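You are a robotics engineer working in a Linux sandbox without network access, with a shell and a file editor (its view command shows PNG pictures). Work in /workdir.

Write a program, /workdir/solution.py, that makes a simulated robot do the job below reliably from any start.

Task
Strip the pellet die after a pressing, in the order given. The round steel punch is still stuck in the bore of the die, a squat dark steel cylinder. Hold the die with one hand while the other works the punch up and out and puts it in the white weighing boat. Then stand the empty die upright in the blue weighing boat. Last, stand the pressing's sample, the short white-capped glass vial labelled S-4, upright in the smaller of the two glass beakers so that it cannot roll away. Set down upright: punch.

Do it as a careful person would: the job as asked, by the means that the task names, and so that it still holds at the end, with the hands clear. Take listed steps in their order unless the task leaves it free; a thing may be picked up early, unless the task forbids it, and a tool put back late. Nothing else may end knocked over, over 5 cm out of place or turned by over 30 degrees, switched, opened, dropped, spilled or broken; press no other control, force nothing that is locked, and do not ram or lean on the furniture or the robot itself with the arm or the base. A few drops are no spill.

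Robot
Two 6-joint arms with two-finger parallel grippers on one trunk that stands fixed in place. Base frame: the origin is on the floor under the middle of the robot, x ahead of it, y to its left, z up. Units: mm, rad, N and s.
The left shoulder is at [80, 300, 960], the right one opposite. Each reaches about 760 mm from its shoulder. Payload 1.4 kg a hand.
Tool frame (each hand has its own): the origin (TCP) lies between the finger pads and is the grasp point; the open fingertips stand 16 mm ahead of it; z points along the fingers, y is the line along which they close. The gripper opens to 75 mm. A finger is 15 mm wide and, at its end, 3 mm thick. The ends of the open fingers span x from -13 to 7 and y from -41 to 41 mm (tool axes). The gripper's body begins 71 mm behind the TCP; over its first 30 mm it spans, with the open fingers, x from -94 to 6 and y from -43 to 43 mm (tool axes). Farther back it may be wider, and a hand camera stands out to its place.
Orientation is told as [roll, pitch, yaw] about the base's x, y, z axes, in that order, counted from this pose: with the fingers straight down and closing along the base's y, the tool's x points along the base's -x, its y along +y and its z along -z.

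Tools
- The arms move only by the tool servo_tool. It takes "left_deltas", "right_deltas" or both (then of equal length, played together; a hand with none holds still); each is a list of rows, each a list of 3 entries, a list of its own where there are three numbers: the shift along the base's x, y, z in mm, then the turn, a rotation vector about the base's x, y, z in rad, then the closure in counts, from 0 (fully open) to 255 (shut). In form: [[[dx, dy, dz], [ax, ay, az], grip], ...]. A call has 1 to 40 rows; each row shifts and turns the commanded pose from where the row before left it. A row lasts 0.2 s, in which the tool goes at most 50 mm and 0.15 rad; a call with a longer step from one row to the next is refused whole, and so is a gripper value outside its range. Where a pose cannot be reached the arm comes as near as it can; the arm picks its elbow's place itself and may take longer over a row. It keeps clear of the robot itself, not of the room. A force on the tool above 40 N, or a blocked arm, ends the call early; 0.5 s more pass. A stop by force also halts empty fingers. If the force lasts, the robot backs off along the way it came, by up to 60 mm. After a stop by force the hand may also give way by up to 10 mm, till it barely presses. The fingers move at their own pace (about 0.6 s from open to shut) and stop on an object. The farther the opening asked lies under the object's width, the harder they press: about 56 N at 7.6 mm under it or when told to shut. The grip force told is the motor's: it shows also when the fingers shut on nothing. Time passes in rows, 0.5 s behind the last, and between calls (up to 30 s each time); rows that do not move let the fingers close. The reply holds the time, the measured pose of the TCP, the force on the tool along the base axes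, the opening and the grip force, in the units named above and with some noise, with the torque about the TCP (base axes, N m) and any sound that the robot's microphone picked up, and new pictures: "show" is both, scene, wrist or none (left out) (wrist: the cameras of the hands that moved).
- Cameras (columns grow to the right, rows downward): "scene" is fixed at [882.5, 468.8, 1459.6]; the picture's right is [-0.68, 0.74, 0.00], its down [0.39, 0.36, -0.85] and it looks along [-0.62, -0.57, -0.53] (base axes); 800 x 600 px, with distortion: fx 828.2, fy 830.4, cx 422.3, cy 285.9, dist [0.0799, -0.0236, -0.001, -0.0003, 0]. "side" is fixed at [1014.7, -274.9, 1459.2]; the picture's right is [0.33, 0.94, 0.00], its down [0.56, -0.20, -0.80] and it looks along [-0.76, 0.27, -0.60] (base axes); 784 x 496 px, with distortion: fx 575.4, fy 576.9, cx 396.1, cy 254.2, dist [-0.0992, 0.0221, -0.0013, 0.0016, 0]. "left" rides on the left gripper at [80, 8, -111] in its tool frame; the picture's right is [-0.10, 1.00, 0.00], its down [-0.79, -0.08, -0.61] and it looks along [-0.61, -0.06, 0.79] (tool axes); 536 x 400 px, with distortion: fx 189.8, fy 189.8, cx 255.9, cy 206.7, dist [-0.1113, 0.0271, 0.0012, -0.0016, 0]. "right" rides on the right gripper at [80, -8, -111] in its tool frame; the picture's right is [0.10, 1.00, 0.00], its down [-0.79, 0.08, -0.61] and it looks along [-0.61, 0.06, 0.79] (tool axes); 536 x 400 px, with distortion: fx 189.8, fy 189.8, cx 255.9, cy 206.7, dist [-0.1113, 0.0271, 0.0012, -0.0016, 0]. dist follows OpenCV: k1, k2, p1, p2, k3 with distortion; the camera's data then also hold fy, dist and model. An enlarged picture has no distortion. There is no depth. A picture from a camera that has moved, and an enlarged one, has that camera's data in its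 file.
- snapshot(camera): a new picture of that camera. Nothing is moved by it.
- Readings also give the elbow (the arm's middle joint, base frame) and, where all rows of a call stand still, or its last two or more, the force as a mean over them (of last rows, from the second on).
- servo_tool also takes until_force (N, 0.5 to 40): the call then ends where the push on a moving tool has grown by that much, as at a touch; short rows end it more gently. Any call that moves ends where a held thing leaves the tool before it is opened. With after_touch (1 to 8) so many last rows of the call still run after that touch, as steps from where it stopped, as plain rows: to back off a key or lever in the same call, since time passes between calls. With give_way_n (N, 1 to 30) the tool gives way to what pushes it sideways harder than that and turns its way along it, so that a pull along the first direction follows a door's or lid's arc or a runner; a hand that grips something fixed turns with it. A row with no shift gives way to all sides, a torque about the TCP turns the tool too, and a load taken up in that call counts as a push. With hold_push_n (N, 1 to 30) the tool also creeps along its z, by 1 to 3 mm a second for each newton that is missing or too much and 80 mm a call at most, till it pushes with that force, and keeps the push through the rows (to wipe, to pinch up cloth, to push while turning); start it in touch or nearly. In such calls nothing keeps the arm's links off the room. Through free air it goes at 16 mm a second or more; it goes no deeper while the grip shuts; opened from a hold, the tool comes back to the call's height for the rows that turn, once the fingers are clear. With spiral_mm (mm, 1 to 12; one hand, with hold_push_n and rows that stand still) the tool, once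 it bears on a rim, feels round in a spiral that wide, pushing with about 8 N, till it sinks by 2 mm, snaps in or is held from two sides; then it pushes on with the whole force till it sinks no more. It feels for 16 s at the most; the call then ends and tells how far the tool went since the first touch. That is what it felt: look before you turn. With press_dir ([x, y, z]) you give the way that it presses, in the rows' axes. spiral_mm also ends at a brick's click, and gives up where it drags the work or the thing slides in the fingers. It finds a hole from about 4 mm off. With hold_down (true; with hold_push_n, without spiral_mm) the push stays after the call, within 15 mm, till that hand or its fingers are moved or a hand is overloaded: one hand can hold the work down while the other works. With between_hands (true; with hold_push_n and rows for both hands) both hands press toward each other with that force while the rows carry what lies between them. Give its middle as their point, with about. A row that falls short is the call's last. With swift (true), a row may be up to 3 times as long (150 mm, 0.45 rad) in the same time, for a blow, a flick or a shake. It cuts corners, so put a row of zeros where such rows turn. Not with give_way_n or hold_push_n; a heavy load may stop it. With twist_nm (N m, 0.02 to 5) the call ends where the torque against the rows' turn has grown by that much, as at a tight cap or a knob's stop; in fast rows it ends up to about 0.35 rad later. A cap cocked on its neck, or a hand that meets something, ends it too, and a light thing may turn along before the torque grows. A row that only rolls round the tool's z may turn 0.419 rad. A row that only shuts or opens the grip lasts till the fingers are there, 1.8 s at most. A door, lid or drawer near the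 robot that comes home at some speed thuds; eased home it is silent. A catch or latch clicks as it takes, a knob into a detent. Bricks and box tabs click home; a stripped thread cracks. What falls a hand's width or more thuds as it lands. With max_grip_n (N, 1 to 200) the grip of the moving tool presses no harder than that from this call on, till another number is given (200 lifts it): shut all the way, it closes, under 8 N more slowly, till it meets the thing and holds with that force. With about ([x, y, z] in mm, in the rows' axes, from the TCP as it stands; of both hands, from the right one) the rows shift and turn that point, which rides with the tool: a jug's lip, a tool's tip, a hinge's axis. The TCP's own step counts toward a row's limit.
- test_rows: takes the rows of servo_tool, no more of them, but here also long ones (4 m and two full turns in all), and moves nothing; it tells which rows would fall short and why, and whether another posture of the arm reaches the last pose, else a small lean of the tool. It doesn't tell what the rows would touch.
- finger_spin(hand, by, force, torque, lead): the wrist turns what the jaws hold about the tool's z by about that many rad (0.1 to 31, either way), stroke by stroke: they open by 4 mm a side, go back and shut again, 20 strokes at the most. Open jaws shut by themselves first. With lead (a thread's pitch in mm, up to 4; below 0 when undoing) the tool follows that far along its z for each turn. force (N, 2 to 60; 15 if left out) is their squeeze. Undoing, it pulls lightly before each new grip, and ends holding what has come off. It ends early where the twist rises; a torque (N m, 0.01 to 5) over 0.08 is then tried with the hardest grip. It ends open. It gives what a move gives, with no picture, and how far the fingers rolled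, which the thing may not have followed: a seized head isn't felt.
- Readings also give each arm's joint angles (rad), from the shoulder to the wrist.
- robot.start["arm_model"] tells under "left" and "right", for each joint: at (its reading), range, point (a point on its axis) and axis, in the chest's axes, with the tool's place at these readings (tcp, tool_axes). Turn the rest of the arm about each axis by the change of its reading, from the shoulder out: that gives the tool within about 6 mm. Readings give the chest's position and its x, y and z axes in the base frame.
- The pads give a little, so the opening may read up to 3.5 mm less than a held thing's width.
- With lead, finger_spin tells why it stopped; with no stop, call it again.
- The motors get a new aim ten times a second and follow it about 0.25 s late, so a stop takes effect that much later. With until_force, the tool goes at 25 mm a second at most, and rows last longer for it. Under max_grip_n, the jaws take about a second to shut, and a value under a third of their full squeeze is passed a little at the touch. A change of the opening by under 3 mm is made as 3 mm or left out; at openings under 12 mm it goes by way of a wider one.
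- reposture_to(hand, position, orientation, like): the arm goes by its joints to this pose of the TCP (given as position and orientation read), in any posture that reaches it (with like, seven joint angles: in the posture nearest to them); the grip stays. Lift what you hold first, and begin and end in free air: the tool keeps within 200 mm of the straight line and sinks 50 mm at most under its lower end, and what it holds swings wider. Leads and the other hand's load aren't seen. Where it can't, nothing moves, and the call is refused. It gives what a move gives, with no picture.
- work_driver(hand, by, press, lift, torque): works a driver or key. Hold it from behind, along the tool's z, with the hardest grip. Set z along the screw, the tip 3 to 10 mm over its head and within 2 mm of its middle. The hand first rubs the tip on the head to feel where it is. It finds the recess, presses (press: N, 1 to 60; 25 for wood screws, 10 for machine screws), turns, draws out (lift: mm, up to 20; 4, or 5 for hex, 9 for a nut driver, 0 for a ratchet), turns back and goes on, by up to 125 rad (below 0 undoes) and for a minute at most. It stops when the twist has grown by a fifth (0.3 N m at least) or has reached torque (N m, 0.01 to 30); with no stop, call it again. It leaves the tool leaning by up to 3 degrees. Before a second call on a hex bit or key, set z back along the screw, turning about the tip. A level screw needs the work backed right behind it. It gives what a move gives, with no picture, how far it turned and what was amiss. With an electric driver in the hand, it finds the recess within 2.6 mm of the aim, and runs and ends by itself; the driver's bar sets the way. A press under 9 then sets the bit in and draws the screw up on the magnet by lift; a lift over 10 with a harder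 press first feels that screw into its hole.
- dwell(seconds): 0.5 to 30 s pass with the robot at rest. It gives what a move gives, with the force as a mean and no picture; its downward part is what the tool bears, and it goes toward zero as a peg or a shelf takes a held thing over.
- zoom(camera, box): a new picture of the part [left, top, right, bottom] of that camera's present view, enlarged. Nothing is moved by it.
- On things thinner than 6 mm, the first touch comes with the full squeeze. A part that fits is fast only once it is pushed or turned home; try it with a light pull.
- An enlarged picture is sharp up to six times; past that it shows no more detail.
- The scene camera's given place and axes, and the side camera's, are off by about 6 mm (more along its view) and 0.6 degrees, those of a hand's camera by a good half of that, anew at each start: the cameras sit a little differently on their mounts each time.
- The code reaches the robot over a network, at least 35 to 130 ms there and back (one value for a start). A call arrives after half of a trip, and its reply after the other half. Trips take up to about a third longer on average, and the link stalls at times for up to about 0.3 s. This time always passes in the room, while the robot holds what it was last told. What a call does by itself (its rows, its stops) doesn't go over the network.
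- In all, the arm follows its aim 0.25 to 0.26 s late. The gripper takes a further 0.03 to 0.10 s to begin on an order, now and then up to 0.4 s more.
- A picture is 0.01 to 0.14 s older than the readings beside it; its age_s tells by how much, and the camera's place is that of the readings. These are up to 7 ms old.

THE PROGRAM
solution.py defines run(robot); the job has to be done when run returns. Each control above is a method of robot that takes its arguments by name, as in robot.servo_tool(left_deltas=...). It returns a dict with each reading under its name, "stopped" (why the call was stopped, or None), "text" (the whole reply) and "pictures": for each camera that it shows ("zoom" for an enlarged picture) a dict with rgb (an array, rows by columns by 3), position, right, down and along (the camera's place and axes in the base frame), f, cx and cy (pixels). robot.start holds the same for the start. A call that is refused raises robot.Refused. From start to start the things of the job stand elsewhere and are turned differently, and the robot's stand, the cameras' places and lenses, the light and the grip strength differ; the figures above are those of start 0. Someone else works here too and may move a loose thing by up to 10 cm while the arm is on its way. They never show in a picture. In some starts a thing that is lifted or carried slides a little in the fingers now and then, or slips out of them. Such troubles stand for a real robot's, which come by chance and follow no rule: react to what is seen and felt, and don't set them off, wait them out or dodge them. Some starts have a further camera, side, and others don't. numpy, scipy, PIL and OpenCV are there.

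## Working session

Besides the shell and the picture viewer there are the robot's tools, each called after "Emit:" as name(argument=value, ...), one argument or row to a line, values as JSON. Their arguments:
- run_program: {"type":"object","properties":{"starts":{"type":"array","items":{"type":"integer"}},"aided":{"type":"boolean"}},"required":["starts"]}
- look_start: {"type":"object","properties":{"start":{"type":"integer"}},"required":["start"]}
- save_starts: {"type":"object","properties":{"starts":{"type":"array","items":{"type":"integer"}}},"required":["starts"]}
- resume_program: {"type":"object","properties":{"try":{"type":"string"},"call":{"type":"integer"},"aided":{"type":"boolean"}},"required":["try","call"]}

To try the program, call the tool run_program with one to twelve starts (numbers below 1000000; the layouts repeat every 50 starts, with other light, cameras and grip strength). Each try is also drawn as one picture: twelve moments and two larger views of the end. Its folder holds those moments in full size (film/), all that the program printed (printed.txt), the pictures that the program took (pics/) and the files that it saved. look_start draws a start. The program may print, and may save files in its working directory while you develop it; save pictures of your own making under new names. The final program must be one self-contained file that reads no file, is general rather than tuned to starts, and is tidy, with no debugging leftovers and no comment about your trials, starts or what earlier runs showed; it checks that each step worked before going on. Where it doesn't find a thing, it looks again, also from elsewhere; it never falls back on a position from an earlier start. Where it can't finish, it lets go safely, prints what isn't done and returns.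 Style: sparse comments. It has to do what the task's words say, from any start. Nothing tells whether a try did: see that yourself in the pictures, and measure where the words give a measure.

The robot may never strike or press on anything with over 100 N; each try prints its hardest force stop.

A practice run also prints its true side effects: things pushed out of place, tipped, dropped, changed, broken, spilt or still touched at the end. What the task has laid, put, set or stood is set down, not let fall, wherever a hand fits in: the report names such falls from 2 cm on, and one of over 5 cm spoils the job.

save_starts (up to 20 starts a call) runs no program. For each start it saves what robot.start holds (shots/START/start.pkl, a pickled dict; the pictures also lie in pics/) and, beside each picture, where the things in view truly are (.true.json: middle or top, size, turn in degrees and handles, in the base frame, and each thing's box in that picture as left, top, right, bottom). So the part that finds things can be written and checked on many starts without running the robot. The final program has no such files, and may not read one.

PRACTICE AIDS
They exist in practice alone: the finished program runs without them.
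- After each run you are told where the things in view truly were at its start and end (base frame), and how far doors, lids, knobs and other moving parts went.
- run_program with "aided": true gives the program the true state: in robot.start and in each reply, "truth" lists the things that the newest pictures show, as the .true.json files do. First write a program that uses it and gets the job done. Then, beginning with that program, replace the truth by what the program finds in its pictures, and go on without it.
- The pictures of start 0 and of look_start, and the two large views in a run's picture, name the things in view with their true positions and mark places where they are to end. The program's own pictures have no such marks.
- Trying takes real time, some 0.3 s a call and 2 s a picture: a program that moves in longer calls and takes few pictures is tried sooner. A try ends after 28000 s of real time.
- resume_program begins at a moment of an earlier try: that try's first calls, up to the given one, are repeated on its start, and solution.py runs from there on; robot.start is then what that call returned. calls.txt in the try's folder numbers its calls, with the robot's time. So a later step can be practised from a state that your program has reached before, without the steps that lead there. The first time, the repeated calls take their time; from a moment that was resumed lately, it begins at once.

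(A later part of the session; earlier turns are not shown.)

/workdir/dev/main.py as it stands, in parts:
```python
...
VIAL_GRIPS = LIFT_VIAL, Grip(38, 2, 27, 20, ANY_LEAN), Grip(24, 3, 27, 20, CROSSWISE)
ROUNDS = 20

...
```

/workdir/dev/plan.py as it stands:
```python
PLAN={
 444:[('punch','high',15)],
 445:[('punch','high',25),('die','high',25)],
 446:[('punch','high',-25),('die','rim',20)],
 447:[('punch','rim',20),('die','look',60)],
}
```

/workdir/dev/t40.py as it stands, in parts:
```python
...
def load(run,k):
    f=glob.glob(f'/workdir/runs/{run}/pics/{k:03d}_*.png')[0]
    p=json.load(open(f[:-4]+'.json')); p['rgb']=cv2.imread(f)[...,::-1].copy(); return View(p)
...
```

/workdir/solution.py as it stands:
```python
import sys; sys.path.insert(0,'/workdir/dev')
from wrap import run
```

```bash
cd /workdir; grep -n -A14 "> pull" runs/032_start445/log.txt | cut -c1-190 | grep -v "^--" | head -60; grep "grip left 0\|grip right 0" runs/032_start445/log.txt | head -6; for r in 032_start444 032_start446 032_start447; do grep "grip left 0\|grip right 0" runs/$r/log.txt | head -2;  grep -A9 "> pull" runs/$r/log.txt | cut -c1-150; done
```

```text
52: 52.2 #52 > pull left 42.00
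53- 53.4 #53    at left [467.4  11.6 923.3] tilt 63.0 load 2.8 right [466.   -7.9 897.3] tilt 58.6 load -3.8
54- 54.6 #54    at left [467.4  11.7 926.7] tilt 63.0 load 3.0 right [466.   -7.9 897.3] tilt 58.6 load -4.0
55- 55.9 #55    at left [467.6  11.7 931.6] tilt 63.0 load 3.3 right [466.1  -7.9 897.3] tilt 58.6 load -4.3
56- 57.1 #56    at left [467.3  11.4 935.3] tilt 63.0 load 3.3 right [466.1  -7.8 897.3] tilt 58.5 load -4.3
57- 58.4 #57    at left [467.9  11.9 941.2] tilt 63.0 load 3.6 right [466.2  -8.  897.4] tilt 58.6 load -4.6
58- 60.5 #58 STOPPED stopped in row 3 (left hand): the held thing left the tool; the commanded pose is now the measured one
59- 60.5 #58 ! pull the punch left the fingers
60- 60.5 #58 ! strip the punch left the fingers
61- 60.5 #58 ! advance the punch left the fingers
62- 60.5 #58 > park left
63- 61.1 #59 STOPPED stopped in row 1 (left hand): the held thing left the tool; the commanded pose is now the measured one
64- 61.1 #59   MOVE off left [ 133.3 -321.1  -98.4] calls 1 q [-24.   25.   94.1  19.6 -52.9  49.1]
65- 61.1 #59 ! park stopped in row 1 (left hand): the held thing left the tool; the commanded pose is now the measured one
66- 61.1 #59 > park left
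110:110.1 #102 > pull left 42.00
111-111.3 #103    at left [467.5  13.1 922.2] tilt 63.1 load 2.8 right [458.8  -6.9 896.7] tilt 58.2 load -3.8
112-113.1 #104    at left [467.7  11.7 932.1] tilt 63.2 load 2.8 right [458.3  -6.3 896.8] tilt 58.4 load -3.8
113-114.3 #105    at left [467.7  12.  933.7] tilt 62.9 load 2.8 right [458.2  -6.1 896.9] tilt 58.5 load -3.8
114-115.6 #106    at left [468.5  12.8 936.9] tilt 62.6 load 3.5 right [458.2  -6.2 896.8] tilt 58.4 load -4.5
115-116.8 #107    at left [469.1  12.8 942.3] tilt 62.6 load 3.8 right [458.1  -6.1 896.7] tilt 58.4 load -4.8
116-118.1 #108    at left [468.3  11.7 946.5] tilt 62.5 load 3.8 right [458.3  -6.4 896.6] tilt 58.4 load -4.8
117-119.3 #109 STOPPED stopped in row 3 (left hand): the held thing left the tool; the commanded pose is now the measured one
118-119.3 #109 ! pull the punch left the fingers
119-119.3 #109 ! strip the punch left the fingers
120-119.3 #109 ! advance the punch left the fingers
121-119.3 #109 > park left
122-124.8 #111 > let_go right 22
123-125.8 #112    at right [460.1  -7.5 897.9] tilt 58.6 load 0.0
124-125.8 #112 grip right 73.60 = None width 73.5 force 0.0
163:167.0 #148 > pull left 42.00
164-168.2 #149    at left [468.   11.1 929.5] tilt 62.7 load 2.8 right [458.8  -8.9 896.4] tilt 58.6 load -3.8
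165-170.3 #150 STOPPED stopped in row 3 (left hand): the held thing left the tool; the commanded pose is now the measured one
166-170.3 #150 ! pull the punch left the fingers
167-170.3 #150 ! strip the punch left the fingers
168-170.3 #150 ! advance the punch left the fingers
169-170.3 #150 > park left
170-175.6 #152 > let_go right 22
171-176.6 #153    at right [459.5  -9.  897.9] tilt 58.7 load 0.0
172-176.6 #153 grip right 73.60 = None width 73.5 force 0.1
173-178.3 #154 > park right
174-182.1 #156   look[61] scene BOAT 0.90 [ 499.7 -106.1  859.8] d [-0.3 -0.4 -0.2] tilt 0.2 | true [ 483. -110.  870.] tilt 0
175-182.1 #156 locate blue boat = True 
176-182.1 #157   look[62] scene BOAT 0.80 [521.7 291.7 860.2] d [0.1 0.1 0.2] tilt 0.2 | true [507. 287. 870.] tilt 0
177-182.1 #157 locate white boat = True 
211:217.5 #190 > pull left 42.00
212-219.6 #191 STOPPED stopped in row 3 (left hand): the held thing left the tool; the commanded pose is now the measured one
213-219.6 #191 ! pull the punch left the fingers
214-219.6 #191 ! strip the punch left the fingers
215-219.6 #191 ! advance the punch left the fingers
216-219.6 #191 > park left
217-220.7 #192 STOPPED stopped in row 1 (left hand): the held thing left the tool; the commanded pose is now the measured one
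218-220.7 #192   MOVE off left [ -0.    1.5 -42. ] calls 1 q [-22.9  35.   80.3  41.6 -59.   67.8]
219-220.7 #192 ! park stopped in row 1 (left hand): the held thing left the tool; the commanded pose is now the measured one
220-220.7 #192 > park left
221-226.0 #194 > let_go right 22
222-227.0 #195    at right [459.4  -7.1 899.3] tilt 58.8 load 0.0
223-227.0 #195 grip right 73.60 = None width 73.5 force 0.0
224-228.7 #196 > park right
225-232.5 #198   look[79] scene BOAT 0.90 [ 499.7 -106.2  859.7] d [-0.2 -0.3 -0.3] tilt 0.2 | true [ 483. -110.  870.] tilt 0
 46.5 #46 grip left 0 200 = None width 33.3 force 59.6
 52.2 #52 grip right 0 200 = None width 51.6 force 59.8
101.3 #93 grip left 0 200 = None width 33.0 force 60.1
110.1 #102 grip right 0 200 = None width 51.6 force 60.8
162.0 #143 grip left 0 200 = None width 32.7 force 60.4
167.0 #148 grip right 0 200 = None width 51.6 force 60.4
 39.1 #34 grip left 0 200 = None width 33.1 force 56.1
 44.7 #40 grip right 0 200 = None width 51.7 force 56.3
 44.7 #40 > pull left 42.00
 45.9 #41    at left [455.9   3.7 928.4] tilt 63.1 load 2.8 right [449.8 -14.2 898.4] tilt 58.9 load -3.8
 47.1 #42    at left [456.5   4.8 935. ] tilt 63.0 load 2.8 right [450.1 -14.5 898.4] tilt 58.9 load -3.8
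 48.3 #43    at left [456.3   4.2 937.8] tilt 63.1 load 2.8 right [450.  -14.5 898.4] tilt 58.9 load -3.8
 49.5 #44    at left [456.    4.3 941. ] tilt 63.3 load 3.2 right [449.8 -14.4 898.3] tilt 58.8 load -4.2
 50.7 #45    at left [456.3   3.6 947.4] tilt 63.3 load 3.6 right [449.9 -14.6 898.2] tilt 58.8 load -4.6
 51.9 #46    at left [456.4   4.2 951.4] tilt 63.1 load 3.3 right [449.9 -14.4 898.3] tilt 58.8 load -4.3
 53.1 #47    at left [456.7   2.8 955.9] tilt 63.2 load 3.5 right [450.  -14.6 898.2] tilt 58.8 load -4.5
 54.4 #48    at left [457.6   3.2 962.1] tilt 63.4 load 3.6 right [449.9 -14.4 898.2] tilt 58.8 load -4.6
 57.2 #49 > put left white boat
 37.2 #33 grip left 0 200 = None width 33.2 force 56.8
 43.8 #40 grip right 0 200 = None width 51.9 force 57.4
 43.8 #40 > pull left 42.00
 45.0 #41    at left [452.2 -51.1 927.3] tilt 63.1 load 2.8 right [446.8 -69.  897.4] tilt 59.2 load -3.8
 47.2 #42 STOPPED stopped in row 3 (left hand): the held thing left the tool; the commanded pose is now the measured one
 47.2 #42 ! pull the punch left the fingers
 47.2 #42 ! strip the punch left the fingers
 47.2 #42 ! advance the punch left the fingers
 47.2 #42 > park left
 47.8 #43 STOPPED stopped in row 1 (left hand): the held thing left the tool; the commanded pose is now the measured one
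 47.8 #43   MOVE off left [ 114.6 -385.3 -105.3] calls 1 q [-27.   37.4  76.1  33.7 -61.2  53.8]
 47.8 #43 ! park stopped in row 1 (left hand): the held thing left the tool; the commanded pose is now the measured one
--
 91.5 #80 > pull left 42.00
 92.7 #81    at left [454.  -48.  922.9] tilt 62.6 load 2.8 right [446.9 -67.4 897.2] tilt 58.6 load -3.8
 93.9 #82    at left [454.1 -47.8 925.9] tilt 62.6 load 2.9 right [446.6 -66.9 897.7] tilt 58.6 load -3.9
 95.2 #83    at left [454.1 -48.2 929.9] tilt 62.5 load 3.3 right [446.  -66.5 897.5] tilt 58.5 load -4.3
 96.4 #84    at left [454.  -48.4 933. ] tilt 62.6 load 3.5 right [445.9 -66.3 897.4] tilt 58.6 load -4.5
 97.6 #85    at left [454.2 -48.4 936.6] tilt 62.7 load 3.9 right [445.7 -66.2 897.1] tilt 58.5 load -4.9
 99.0 #86    at left [454.2 -47.7 944.1] tilt 62.8 load 4.2 right [446.  -66.6 897. ] tilt 58.5 load -5.2
100.2 #87    at left [453.9 -48.1 948. ] tilt 62.7 load 3.7 right [446.  -66.6 897.2] tilt 58.6 load -4.7
101.5 #88    at left [453.9 -48.1 953.3] tilt 62.6 load 3.9 right [446.2 -66.9 897.2] tilt 58.6 load -4.9
102.7 #89    at left [453.6 -49.6 958.5] tilt 62.7 load 3.8 right [446.2 -66.9 897.2] tilt 58.6 load -4.8
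 55.7 #60 grip left 0 200 = None width 33.0 force 49.9
 61.4 #66 grip right 0 200 = None width 51.7 force 50.0
 61.4 #66 > pull left 42.00
 62.6 #67    at left [492.3  -3.  928.3] tilt 62.9 load 2.8 right [491.7 -22.4 897.9] tilt 58.6 load -3.8
 63.9 #68    at left [492.6  -3.3 932.1] tilt 62.6 load 2.8 right [491.4 -21.9 897.9] tilt 58.5 load -3.8
 65.1 #69    at left [492.4  -2.9 935.2] tilt 62.7 load 3.0 right [491.4 -22.  898. ] tilt 58.6 load -4.0
 66.3 #70    at left [492.4  -2.9 943. ] tilt 62.9 load 3.4 right [491.2 -21.9 897.9] tilt 58.7 load -4.4
 67.5 #71    at left [492.6  -3.1 951. ] tilt 62.7 load 2.9 right [491.6 -21.9 898.1] tilt 58.6 load -3.9
 68.7 #72    at left [493.5  -3.4 959.7] tilt 63.0 load 2.8 right [491.4 -21.3 898.1] tilt 58.6 load -3.8
 70.1 #73    at left [493.4  -3.4 967.8] tilt 63.0 load 2.8 right [491.4 -21.3 898.1] tilt 58.6 load -3.8
 72.9 #74 > put left white boat
 76.2 #76   look[36] left BOAT 0.77 [577.1  63.7 866.8] d [-4.4 -2.   6.8] tilt 2.5 | true [589.  76. 870.] tilt 0
```

```bash
cd /workdir; ls runs/032_start445/film; grep -n "BOAT" runs/032_start445/log.txt | cut -c1-150 | head -12; python - <<'E'
import pickle,numpy as np
R=pickle.load(open('runs/032_start445/rec.pkl','rb'))
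for i,r in enumerate(R[:30]):
    t=[(np.round(x['centre']).tolist()) for x in (r['truth'] or []) if x['name']=='weighing boat']
    print(i,r['name'],r['cam'],t)
E
```

```text
00_0s.png
01_15s.png
02_48s.png
03_73s.png
04_103s.png
05_133s.png
06_188s.png
07_237s.png
08_330s.png
09_409s.png
10_518s.png
11_567s.png
8:  4.8 #7   look[2] scene BOAT 0.89 [555.5 -63.  859.1] d [ 0.5 -0.  -0.9] tilt 0.2 | true [539. -68. 870.] tilt 0
10:  4.8 #9   look[3] scene BOAT 0.80 [521.8 291.7 859.3] d [-1.2 -1.3 -0.7] tilt 0.1 | true [507. 287. 870.] tilt 0
71: 72.9 #65   look[23] scene BOAT 0.19 [544.9 -67.4 876.2] d [-11.2  -5.1  16.2] tilt 0.2 | true [ 483. -110.  870.] tilt 0
72: 72.9 #66   look[24] side BOAT 0.16 [551.5 -74.6 854. ] d [ -4.6 -12.4  -6. ] tilt 0.0 | true [ 483. -110.  870.] tilt 0
73: 72.9 #68   look[25] scene BOAT 0.90 [ 499.9 -105.8  859.8] d [ 0.8 -0.6 -0.2] tilt 0.1 | true [ 483. -110.  870.] tilt 0
75: 72.9 #69   look[26] scene BOAT 0.80 [521.8 291.8 859.9] d [-0.5 -0.3 -0.1] tilt 0.2 | true [507. 287. 870.] tilt 0
126:132.8 #116   look[43] scene BOAT 0.90 [ 499.7 -106.1  859.6] d [-0.5 -0.6 -0.4] tilt 0.2 | true [ 483. -110.  870.] tilt 0
128:132.8 #117   look[44] scene BOAT 0.80 [521.8 291.7 860.2] d [-0.  -0.   0.2] tilt 0.2 | true [507. 287. 870.] tilt 0
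174:182.1 #156   look[61] scene BOAT 0.90 [ 499.7 -106.1  859.8] d [-0.3 -0.4 -0.2] tilt 0.2 | true [ 483. -110.  870.] tilt 0
176:182.1 #157   look[62] scene BOAT 0.80 [521.7 291.7 860.2] d [0.1 0.1 0.2] tilt 0.2 | true [507. 287. 870.] tilt 0
225:232.5 #198   look[79] scene BOAT 0.90 [ 499.7 -106.2  859.7] d [-0.2 -0.3 -0.3] tilt 0.2 | true [ 483. -110.  870.] tilt 0
227:232.5 #199   look[80] scene BOAT 0.80 [521.8 291.7 860.3] d [0.2 0.1 0.3] tilt 0.2 | true [507. 287. 870.] tilt 0
0 OpenFingers left [[507.0, 287.0, 870.0], [539.0, -68.0, 870.0]]
1 OpenFingers right [[507.0, 287.0, 870.0], [539.0, -68.0, 870.0]]
2 BOAT scene [[507.0, 287.0, 870.0], [539.0, -68.0, 870.0]]
3 BOAT scene [[507.0, 287.0, 870.0], [539.0, -68.0, 870.0]]
4 BEAKER scene [[507.0, 287.0, 870.0], [539.0, -68.0, 870.0]]
5 LOADED0 scene [[507.0, 287.0, 870.0], [539.0, -68.0, 870.0]]
6 VIAL scene [[507.0, 287.0, 870.0], [539.0, -68.0, 870.0]]
7 VIAL scene [[507.0, 287.0, 870.0], [539.0, -68.0, 870.0]]
8 VIAL scene [[507.0, 287.0, 870.0], [539.0, -68.0, 870.0]]
9 VIAL scene [[507.0, 287.0, 870.0], [539.0, -68.0, 870.0]]
10 VIAL scene [[507.0, 287.0, 870.0], [539.0, -68.0, 870.0]]
11 VIAL scene [[507.0, 287.0, 870.0], [539.0, -68.0, 870.0]]
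12 VIAL scene [[507.0, 287.0, 870.0], [539.0, -68.0, 870.0]]
13 VIAL side [[507.0, 287.0, 870.0], [539.0, -68.0, 870.0]]
14 LOADED0 right [[507.0, 287.0, 870.0], [539.0, -68.0, 870.0]]
15 LOADED0 right [[507.0, 287.0, 870.0], [539.0, -68.0, 870.0]]
16 LOADED0 left [[507.0, 287.0, 870.0], [539.0, -68.0, 870.0]]
17 LOADED0 left [[507.0, 287.0, 870.0], [539.0, -68.0, 870.0]]
18 LOADED0 left [[507.0, 287.0, 870.0], [539.0, -68.0, 870.0]]
19 LOADED0 left [[507.0, 287.0, 870.0], [483.0, -110.0, 870.0]]
20 LOADED0 left [[507.0, 287.0, 870.0], [483.0, -110.0, 870.0]]
21 LOADED0 right [[507.0, 287.0, 870.0], [483.0, -110.0, 870.0]]
22 LOADED0 right [[507.0, 287.0, 870.0], [483.0, -110.0, 870.0]]
23 BOAT scene [[507.0, 287.0, 870.0], [483.0, -110.0, 870.0]]
24 BOAT side [[507.0, 287.0, 870.0], [483.0, -110.0, 870.0]]
25 BOAT scene [[507.0, 287.0, 870.0], [483.0, -110.0, 870.0]]
26 BOAT scene [[507.0, 287.0, 870.0], [483.0, -110.0, 870.0]]
27 BEAKER scene [[507.0, 287.0, 870.0], [483.0, -110.0, 870.0]]
28 DIE scene [[507.0, 287.0, 870.0], [483.0, -110.0, 870.0]]
29 DIE side [[507.0, 287.0, 870.0], [483.0, -110.0, 870.0]]
```

```bash
cd /workdir; python - <<'E'
import pickle,numpy as np,glob
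for f in sorted(glob.glob('runs/*/rec.pkl')):
    try: R=pickle.load(open(f,'rb'))
    except Exception as e: continue
    last={}
    out=[]
    for i,r in enumerate(R):
        if not r.get('truth'): continue
        for nm in ('weighing boat','small beaker'):
            c=[np.array(x['centre']) for x in r['truth'] if x['name']==nm]
            if nm in last and c:
                for p in c:
                    d=min(np.linalg.norm(p-q) for q in last[nm])
                    if 35<d<120 and len(last[nm])==(2 if nm[0]=='w' else 1): out.append((i,nm,r['name'],r['cam'],round(d),p.round().tolist()))
            if len(c)==(2 if nm[0]=='w' else 1): last[nm]=c
    if out: print(f.split('/')[1],out[:2])
E
ls runs/032_start445/pics | head -3; grep -rl "out of place" runs --include=*.txt | head
```

```text
010_start1 [(53, 'small beaker', 'BEAKER', 'right', 38, [535.0, -334.0, 898.0])]
013_start0 [(13, 'small beaker', 'BOAT', 'scene', 87, [406.0, -175.0, 898.0])]
013_start2 [(23, 'weighing boat', 'PUNCH', 'left', 56, [550.0, 76.0, 870.0])]
015_start106 [(44, 'weighing boat', 'BOAT', 'scene', 36, [545.0, 173.0, 886.0])]
017_start3 [(12, 'weighing boat', 'LOADED0', 'right', 68, [547.0, -76.0, 870.0])]
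018_start209 [(122, 'weighing boat', 'BOAT', 'scene', 69, [387.0, 108.0, 870.0])]
019_start208 [(14, 'weighing boat', 'BOAT', 'scene', 70, [644.0, 13.0, 870.0])]
020_start8 [(31, 'weighing boat', 'BOAT', 'left', 90, [439.0, 254.0, 870.0])]
021_start18 [(7, 'small beaker', 'LOADED0', 'right', 87, [518.0, -259.0, 898.0])]
022_start30 [(7, 'small beaker', 'LOADED0', 'right', 66, [452.0, -122.0, 898.0])]
023_start52 [(12, 'weighing boat', 'BOAT', 'scene', 75, [568.0, 155.0, 870.0])]
025_start334 [(12, 'small beaker', 'BOAT', 'scene', 91, [604.0, -123.0, 898.0])]
031_start444 [(47, 'weighing boat', 'BOAT', 'scene', 35, [498.0, 234.0, 870.0]), (119, 'weighing boat', 'BOAT', 'scene', 36, [677.0, 190.0, 870.0])]
031_start449 [(78, 'weighing boat', 'BOAT', 'right', 46, [604.0, -65.0, 870.0])]
032_start445 [(19, 'weighing boat', 'LOADED0', 'left', 70, [483.0, -110.0, 870.0])]
032_start446 [(12, 'weighing boat', 'LOADED0', 'left', 64, [580.0, -191.0, 870.0])]
032_start447 [(72, 'weighing boat', 'BOAT', 'right', 65, [630.0, -141.0, 870.0])]
000_left.json
000_left.png
000_right.json
```

```bash
cd /workdir; python - <<'E'
import pickle,numpy as np,glob
for run in ('032_start445','032_start446','032_start447'):
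    R=pickle.load(open(f'runs/{run}/rec.pkl','rb')); last=None; print(run)
    for i,r in enumerate(R):
        if not r.get('truth'): continue
        t=[(np.round(x['centre']).tolist(),x.get('turn'),x.get('tilt')) for x in r['truth'] if x['name']=='weighing boat']
        if len(t)==2 and t!=last: print(' ',i,r['name'],r['cam'],t); last=t
E
```

```text
032_start445
  0 OpenFingers left [([507.0, 287.0, 870.0], None, 0), ([539.0, -68.0, 870.0], None, 0)]
  19 LOADED0 left [([507.0, 287.0, 870.0], None, 0), ([483.0, -110.0, 870.0], None, 0)]
  111 BOAT scene [([508.0, 290.0, 870.0], None, 0), ([483.0, -110.0, 870.0], None, 0)]
  125 PUNCH left [([507.0, 290.0, 870.0], None, 0), ([483.0, -110.0, 870.0], None, 0)]
  130 BOAT scene [([509.0, 290.0, 870.0], None, 0), ([483.0, -110.0, 870.0], None, 0)]
  144 BOAT scene [([509.0, 290.0, 870.0], None, 0), ([484.0, -110.0, 870.0], None, 0)]
  187 BOAT scene [([509.0, 290.0, 870.0], None, 0), ([502.0, -119.0, 870.0], None, 0)]
  210 BOAT scene [([509.0, 290.0, 870.0], None, 0), ([501.0, -122.0, 870.0], None, 0)]
032_start446
  0 OpenFingers left [([476.0, 198.0, 870.0], None, 0), ([538.0, -143.0, 870.0], None, 0)]
  12 LOADED0 left [([476.0, 198.0, 870.0], None, 0), ([580.0, -191.0, 870.0], None, 0)]
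  38 BOAT scene [([486.0, 198.0, 870.0], None, 0), ([580.0, -191.0, 870.0], None, 0)]
  67 BOAT scene [([486.0, 198.0, 870.0], None, 0), ([602.0, -184.0, 870.0], None, 0)]
  77 DIE right [([486.0, 198.0, 870.0], None, 0), ([600.0, -186.0, 870.0], None, 0)]
  82 BOAT scene [([486.0, 198.0, 870.0], None, 0), ([599.0, -187.0, 870.0], None, 0)]
032_start447
  0 OpenFingers left [([589.0, 76.0, 870.0], None, 0), ([591.0, -89.0, 870.0], None, 0)]
  40 BOAT scene [([566.0, 87.0, 870.0], None, 0), ([591.0, -89.0, 870.0], None, 0)]
  54 PUNCH left [([565.0, 91.0, 870.0], None, 0), ([591.0, -89.0, 870.0], None, 0)]
  72 BOAT right [([565.0, 91.0, 870.0], None, 0), ([630.0, -141.0, 870.0], None, 0)]
  91 BOAT scene [([565.0, 91.0, 870.0], None, 0), ([633.0, -140.0, 870.0], None, 0)]
```

```bash
cd /workdir; sed -i 's/^ROUNDS = 20$/ROUNDS = 30/' dev/main.py; diff dev/final_a.py dev/main.py; python -m pyflakes dev/main.py 2>&1 | head; awk 'length>130' dev/main.py | wc -l; grep -n "#" dev/main.py | cut -c1-170
```

```text
14c14
< UPRIGHT, LYING = 8, 90
---
> PLUMB, UPRIGHT, LYING = 2.5, 8, 90
86a87,90
> def end_for_end(shape, pose):
>     return Pose(pose.pos + pose.rot[:, 2] * shape.height, pose.rot @ np.diag([1.0, -1.0, -1.0]))
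> 
> 
99c103
<     """A thing of revolution; profile and rings are (radius, height) pairs."""
---
>     """A thing of revolution; profile, rings and recess are (radius, height) pairs."""
102,103c106,108
<     def __init__(self, profile, rings, opaque_from=0.0, weight=0.0):
<         self.profile, self.rings, self.opaque_from, self.weight = np.array(profile, float), rings, opaque_from, weight
---
>     def __init__(self, profile, rings, recess=((0, 0),), opaque_from=0.0, weight=0.0):
>         self.profile, self.rings, self.recess = np.array(profile, float), rings, np.array(recess, float)
>         self.opaque_from, self.weight = opaque_from, weight
128,129c133,135
<         wall = np.interp(rays[..., 2], self.profile[:, 1], self.profile[:, 0], left=0, right=0)
<         hidden = ((np.hypot(rays[..., 0], rays[..., 1]) < wall - 0.15) & (rays[..., 2] > self.opaque_from)).any(1)
---
>         r, z = np.hypot(rays[..., 0], rays[..., 1]), rays[..., 2]
>         inner, outer = (np.interp(z, wall[:, 1], wall[:, 0], left=-1, right=-1) for wall in (self.recess, self.profile))
>         hidden = ((r > inner + 0.15) & (r < outer - 0.15) & (z > self.opaque_from)).any(1)
173c179
<     return Lathe(list(DIE.profile) + head, DIE.rings + rings, weight=DIE.weight + PUNCH.weight)
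---
>     return Lathe(list(DIE.profile) + head, DIE.rings[:-1] + rings, weight=DIE.weight + PUNCH.weight)
176c182,183
< DIE = Lathe([(26, 0), (26, 39.7), (20, 43.8)], [(26, 0), (26, 39.7), (20, 43.8), (14.4, 43.8)], weight=4.8)
---
> DIE = Lathe([(26, 0), (26, 39.7), (20, 43.8)], [(26, 0), (26, 39.7), (20, 43.8), (14.4, 39.7)],
>             recess=[(14.4, 8), (14.4, 39.7), (20, 43.8)], weight=4.8)
383a391,393
>     def support(fit):
>         return (fit.score - 0.35) * len(shape.outline(fit.rot.T @ (view.eye - fit.pos))[0])
> 
392c402,404
<     return sorted(fits, key=lambda fit: (0.35 - fit.score) * len(shape.outline(fit.rot.T @ (view.eye - fit.pos))[0]))
---
>     best = max(fits, key=support)
>     fits += [search(view, shape, seed, LOOSE_SPREAD, 9) for seed in (best, end_for_end(shape, best))]
>     return sorted(fits, key=support, reverse=True)
606c618
<         old, upright = self.pose, tilt(where.rot) < UPRIGHT
---
>         old, plumb = self.pose, tilt(where.rot) < PLUMB
610c622
<         noise = np.diag(np.square([12, 12, 0.7, 0.012, 0.012] if upright else [12, 12, 3, 0.15, 0.15]))
---
>         noise = np.diag(np.square([12, 12, 0.7, 0.012, 0.012] if plumb else [12, 12, 3, 0.15, 0.15]))
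618c630
<         return Pose(np.r_[pos[:2], where.pos[2]]) if upright else Pose(pos, spin @ seen.rot)
---
>         return Pose(np.r_[pos[:2], where.pos[2]], where.rot) if plumb else Pose(pos, spin @ seen.rot)
665c677
< LIFT_DIE = Grip(31, 8, 52, 200, range(30, 60, 5))
---
> LIFT_DIE = Grip(31, 8, 52, 200, range(30, 65, 5))
671c683
< ROUNDS = 20
---
> ROUNDS = 30
832d843
<         rot = tipped(bearing_of(seen.rot), tilt(seen.rot)) if thing.lift and tilt(seen.rot) >= UPRIGHT else np.eye(3)
834d844
<         over_foot = middle_of(thing.shape, Pose(from_foot(thing.shape, rot), rot))[2]
837a848,850
>             askew = thing.lift and tilt(seen.rot) >= (PLUMB if base else UPRIGHT)
>             rot = tipped(bearing_of(seen.rot), tilt(seen.rot)) if askew else np.eye(3)
>             over_foot = middle_of(thing.shape, Pose(from_foot(thing.shape, rot), rot))[2]
1182c1195,1196
<             routes = sorted((self.route(hand, look, 18) for look in looks if hand.ease(look) > 0.1), key=cost)
---
>             looks = [look for look in looks if self.rating(hand, [look], hand.width, []) > 0]
>             routes = sorted((self.route(hand, look, 18) for look in looks), key=cost)
1185c1199
<             where = self.sight(hand, vessel, vessel.pose, 30)
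---
>             where = self.sight(hand, vessel, vessel.pose, 30 + 7 * attempt)
1286a1301,1302
>         head = thing.pos + thing.righting.height * thing.pose.rot[:, 2]
>         behind_rim = head[2] < BENCH + BOAT.height + 8 and any(map(thing.is_in, self.vessels))
1288c1304
<         for grip in (thing.righting, thing.laying):
---
>         for grip in [thing.laying] if behind_rim else [thing.righting, thing.laying]:
python3.13: No module named pyflakes
0
100:# Shapes: outline(eye) gives the visible edges as points and tangents, from the middle of the base.
194:# Finding shapes in pictures. A spread holds how far a fit may stray from its prior: three shifts and three turns.
428:# The arms. Joints: swing, shoulder, elbow, wrist pitch, wrist yaw, roll.
654:# The things of the job.
743:    # Moving
765:            if np.abs(hand.bias).max() > 0.12:  # the robot has cut its aim short at a joint's limit
807:    # Looking
841:        score = seen.score + 0.07 * (thing is self.vial and tilt(seen.rot) > 45)  # lying glass has faint edges
1001:    # Choosing poses
1095:    # Handling
1258:    # The steps of the job
```

```bash
cd /workdir; sed -n 1,22p dev/main.py; sed -n 830,947p dev/main.py
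```

```text
"""Strips a pellet die: punch to the white boat, die to the blue boat, sample vial to the small beaker."""
from collections import namedtuple
from functools import cached_property, lru_cache
from itertools import chain, product

import cv2
import numpy as np
from scipy.spatial.distance import cdist
from scipy.spatial.transform import Rotation

BENCH = 860.0
AREA = np.array([[270.0, -520.0], [770.0, 520.0]])
UP = np.array([0.0, 0.0, 1.0])
PLUMB, UPRIGHT, LYING = 2.5, 8, 90

Pose = namedtuple("Pose", "pos rot", defaults=[np.eye(3)])
Sighting = namedtuple("Sighting", "pos rot score")
Obstacle = namedtuple("Obstacle", "middle radius top")
Plan = namedtuple("Plan", "rating grip hand heading lean")
Miss = namedtuple("Miss", "thing pos hand heading")


        for lean in (40, 25, 55, 15):
            self.move({hand: [Pose(hand.home.pos, attitude(0, lean))]})
            view = self.picture(hand, hand.pose.pos, 50)
            seen = search(view, OpenFingers(), hand.pose, [5, 5, 5, 0.003, 0.003, 0.003], 10, np.arange(-15, 16, 3))
            if seen.score > best:
                best, hand.mount = seen.score, hand.mount + hand.pose.rot.T @ (hand.pose.pos - seen.pos)
            if best > 0.68:
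                return

    def resting(self, view, thing, seen):
        """The sighting slid along the line of sight until the thing rests on the die, in a vessel or on the bench."""
        score = seen.score + 0.07 * (thing is self.vial and tilt(seen.rot) > 45)  # lying glass has faint edges
        if score < LIKELY or not thing.coloured_like(view, seen) or thing is self.vial and not white_capped(view, seen):
            return None
        ray = middle_of(thing.shape, seen) - view.eye
        floors = [(self.die.pos[2] + DIE_TOP, self.die)] if thing is self.punch and ray[2] + view.eye[2] > BENCH + 48 else []
        floors += [(BENCH + thing.seat, vessel) for vessel in self.vessels if vessel.pose]
        for floor, base in floors + [(BENCH, None)]:
            askew = thing.lift and tilt(seen.rot) >= (PLUMB if base else UPRIGHT)
            rot = tipped(bearing_of(seen.rot), tilt(seen.rot)) if askew else np.eye(3)
            over_foot = middle_of(thing.shape, Pose(from_foot(thing.shape, rot), rot))[2]
            foot = view.eye + ray * (floor + over_foot - view.eye[2]) / ray[2] - over_foot * UP
            if base and apart(foot, base.pos) < 28:
                break
        if thing in (self.punch, self.vial) and base is not self.die and apart(foot, self.die.obstacle.middle) < 28:
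            return None
        pos = foot + from_foot(thing.shape, rot)
        missed = sum(miss.thing is thing and apart(miss.pos, pos) < 15 for miss in self.misses)
        rests = Sighting(pos, rot, score - 0.04 * missed)
        return rests if steady(rot) or clearance(placed(thing.shape.hull, rests), self.obstacles(thing)) < 8 else None

    def inspect(self, camera, thing, guess, reach):
        """A close look for the thing in about the pose guessed."""
        middle = middle_of(thing.shape, guess)
        if not self.covers(camera, middle):
            return None
        view = self.picture(camera, middle, 45 + reach)
        if isinstance(camera, Hand):
            seen = search(view, thing.shape, guess, HAND_SPREAD, reach, np.linspace(-30, 30, 5))
        else:
            seen = search(view, thing.shape, guess, LOOSE_SPREAD if thing.lift else FIXED_SPREAD, reach)
            if thing.shape is BOAT and seen.score > 0.72:
                self.sag[camera] += 0.6 * (BENCH - seen.pos[2])
        return self.resting(view, thing, seen)

    def study(self, camera, thing, guess):
        """A close look round the place guessed for the thing in any posture."""
        spots = [on_bench(middle_of(thing.shape, guess))]
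        if not thing.lift or not self.covers(camera, spots[0] + 20 * UP):
            return None
        if thing is self.punch and apart(spots[0], self.die.pos) < 45:
            spots.append(self.die.pos + DIE_TOP * UP)
        view = self.picture(camera, spots[-1] + 20 * UP, 60 + 20 * len(spots))
        return next(filter(None, (self.resting(view, thing, fit) for fit in any_posture(view, thing.shape, spots))), None)

    def hunt(self, camera, thing, area):
        """Close looks at the likeliest places in that area; a thing that was handled may have fallen over."""
        view = self.picture(camera)
        guesses = [guess for guess in scan(view, thing.shape, area, 0, 7) if thing.coloured_like(view, guess)]
        if not (thing.lift and thing.pose):
            yield from (self.inspect(camera, thing, guess, 12) for guess in guesses)
            return
        studied = []
        for guess in sorted(guesses + scan(view, thing.shape, area, LYING, 10), key=lambda guess: -guess.score):
            spot = middle_of(thing.shape, guess)
            if len(studied) < 5 and all(apart(spot, other) > 35 for other in studied):
                studied.append(spot)
                yield self.study(camera, thing, guess)

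    def revisit(self, cameras, thing):
        yield from (self.inspect(camera, thing, thing.pose, 20) for camera in cameras)
        yield from (self.study(camera, thing, thing.pose) for camera in cameras)

    def from_above(self, hand, spot, height, looks):
        """The best of those looks, taken with the hand that high over the spot."""
        heading = np.degrees(np.arctan2(spot[1] - 300 * hand.side, spot[0] - 60))
        poses = [Pose(on_bench([min(spot[0], 570), spot[1]], height), attitude(heading, lean)) for lean in (5, 15, 30)]
        self.move({hand: self.route(hand, next((p for p in poses if hand.ease(p) > 0.2), poses[-1]), 35)}, 45)
        seen = best_of(looks, SURE)
        self.park(hand)
        return seen

    def rounds_of_looks(self, thing, wide):
        """From where the thing was last seen to the whole bench; for a thing not seen yet, all in one round."""
        area = around(thing.pos, 300) if thing.pose else AREA
        afar = chain.from_iterable(self.hunt(camera, thing, area) for camera in self.fixed)
        by_hand = (self.from_above(hand, [x, 150 * hand.side], 170, self.hunt(hand, thing, area))
                   for x in (400, 520) for hand in self.hands)
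        if not thing.pose:
            return [chain(afar, by_hand)]
        there = self.revisit(self.fixed, thing)
        near = chain.from_iterable(self.hunt(camera, thing, around(thing.pos, 140)) for camera in self.fixed)
        overhead = (self.from_above(hand, thing.pos, 120, self.revisit([hand], thing)) for hand in [self.nearer(thing.pos)])
        return [there, near, overhead, afar, by_hand] if wide else [there, near]

    def plausible(self, thing, seen):
        """Whether the sighting tells nothing that would call for a second look."""
        if seen.score > SURE or not (thing.lift and thing.pose):
            return True
        return not thing.dropped and tilt(seen.rot) < UPRIGHT and apart(seen.pos, thing.pos) < 25

    def locate(self, thing, wide=True):
        best = None
        for k, looks in enumerate(self.rounds_of_looks(thing, wide)):
            seen = best_of(looks, FAIR if k == 0 and thing.pose and not thing.dropped else SURE)
            settled = seen and self.plausible(thing, seen)
            if seen and not settled:
                hand = self.nearer(seen.pos)
                second = map(self.study, [hand], [thing], [seen])
                seen = best_of([seen, self.from_above(hand, middle_of(thing.shape, seen), 120, second)])
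            best = best_of([best, seen])
            if settled or best and best.score > FAIR:
                break
        if not best or best.score < FAIR and thing.pose and apart(best.pos, thing.pos) > 70:
            return False
        self.footings += [] if thing.pose else [best.pos[:2]]
        thing.pose = Pose(best.pos, best.rot)
        return True
```

```bash
cd /workdir; echo "PLAN={}" > dev/plan.py; cp dev/main.py dev/main_v11.py; cp dev/main.py solution.py; python -c "import solution"; grep -n "import" solution.py
```

```text
2:from collections import namedtuple
3:from functools import cached_property, lru_cache
4:from itertools import chain, product
6:import cv2
7:import numpy as np
8:from scipy.spatial.distance import cdist
9:from scipy.spatial.transform import Rotation
```

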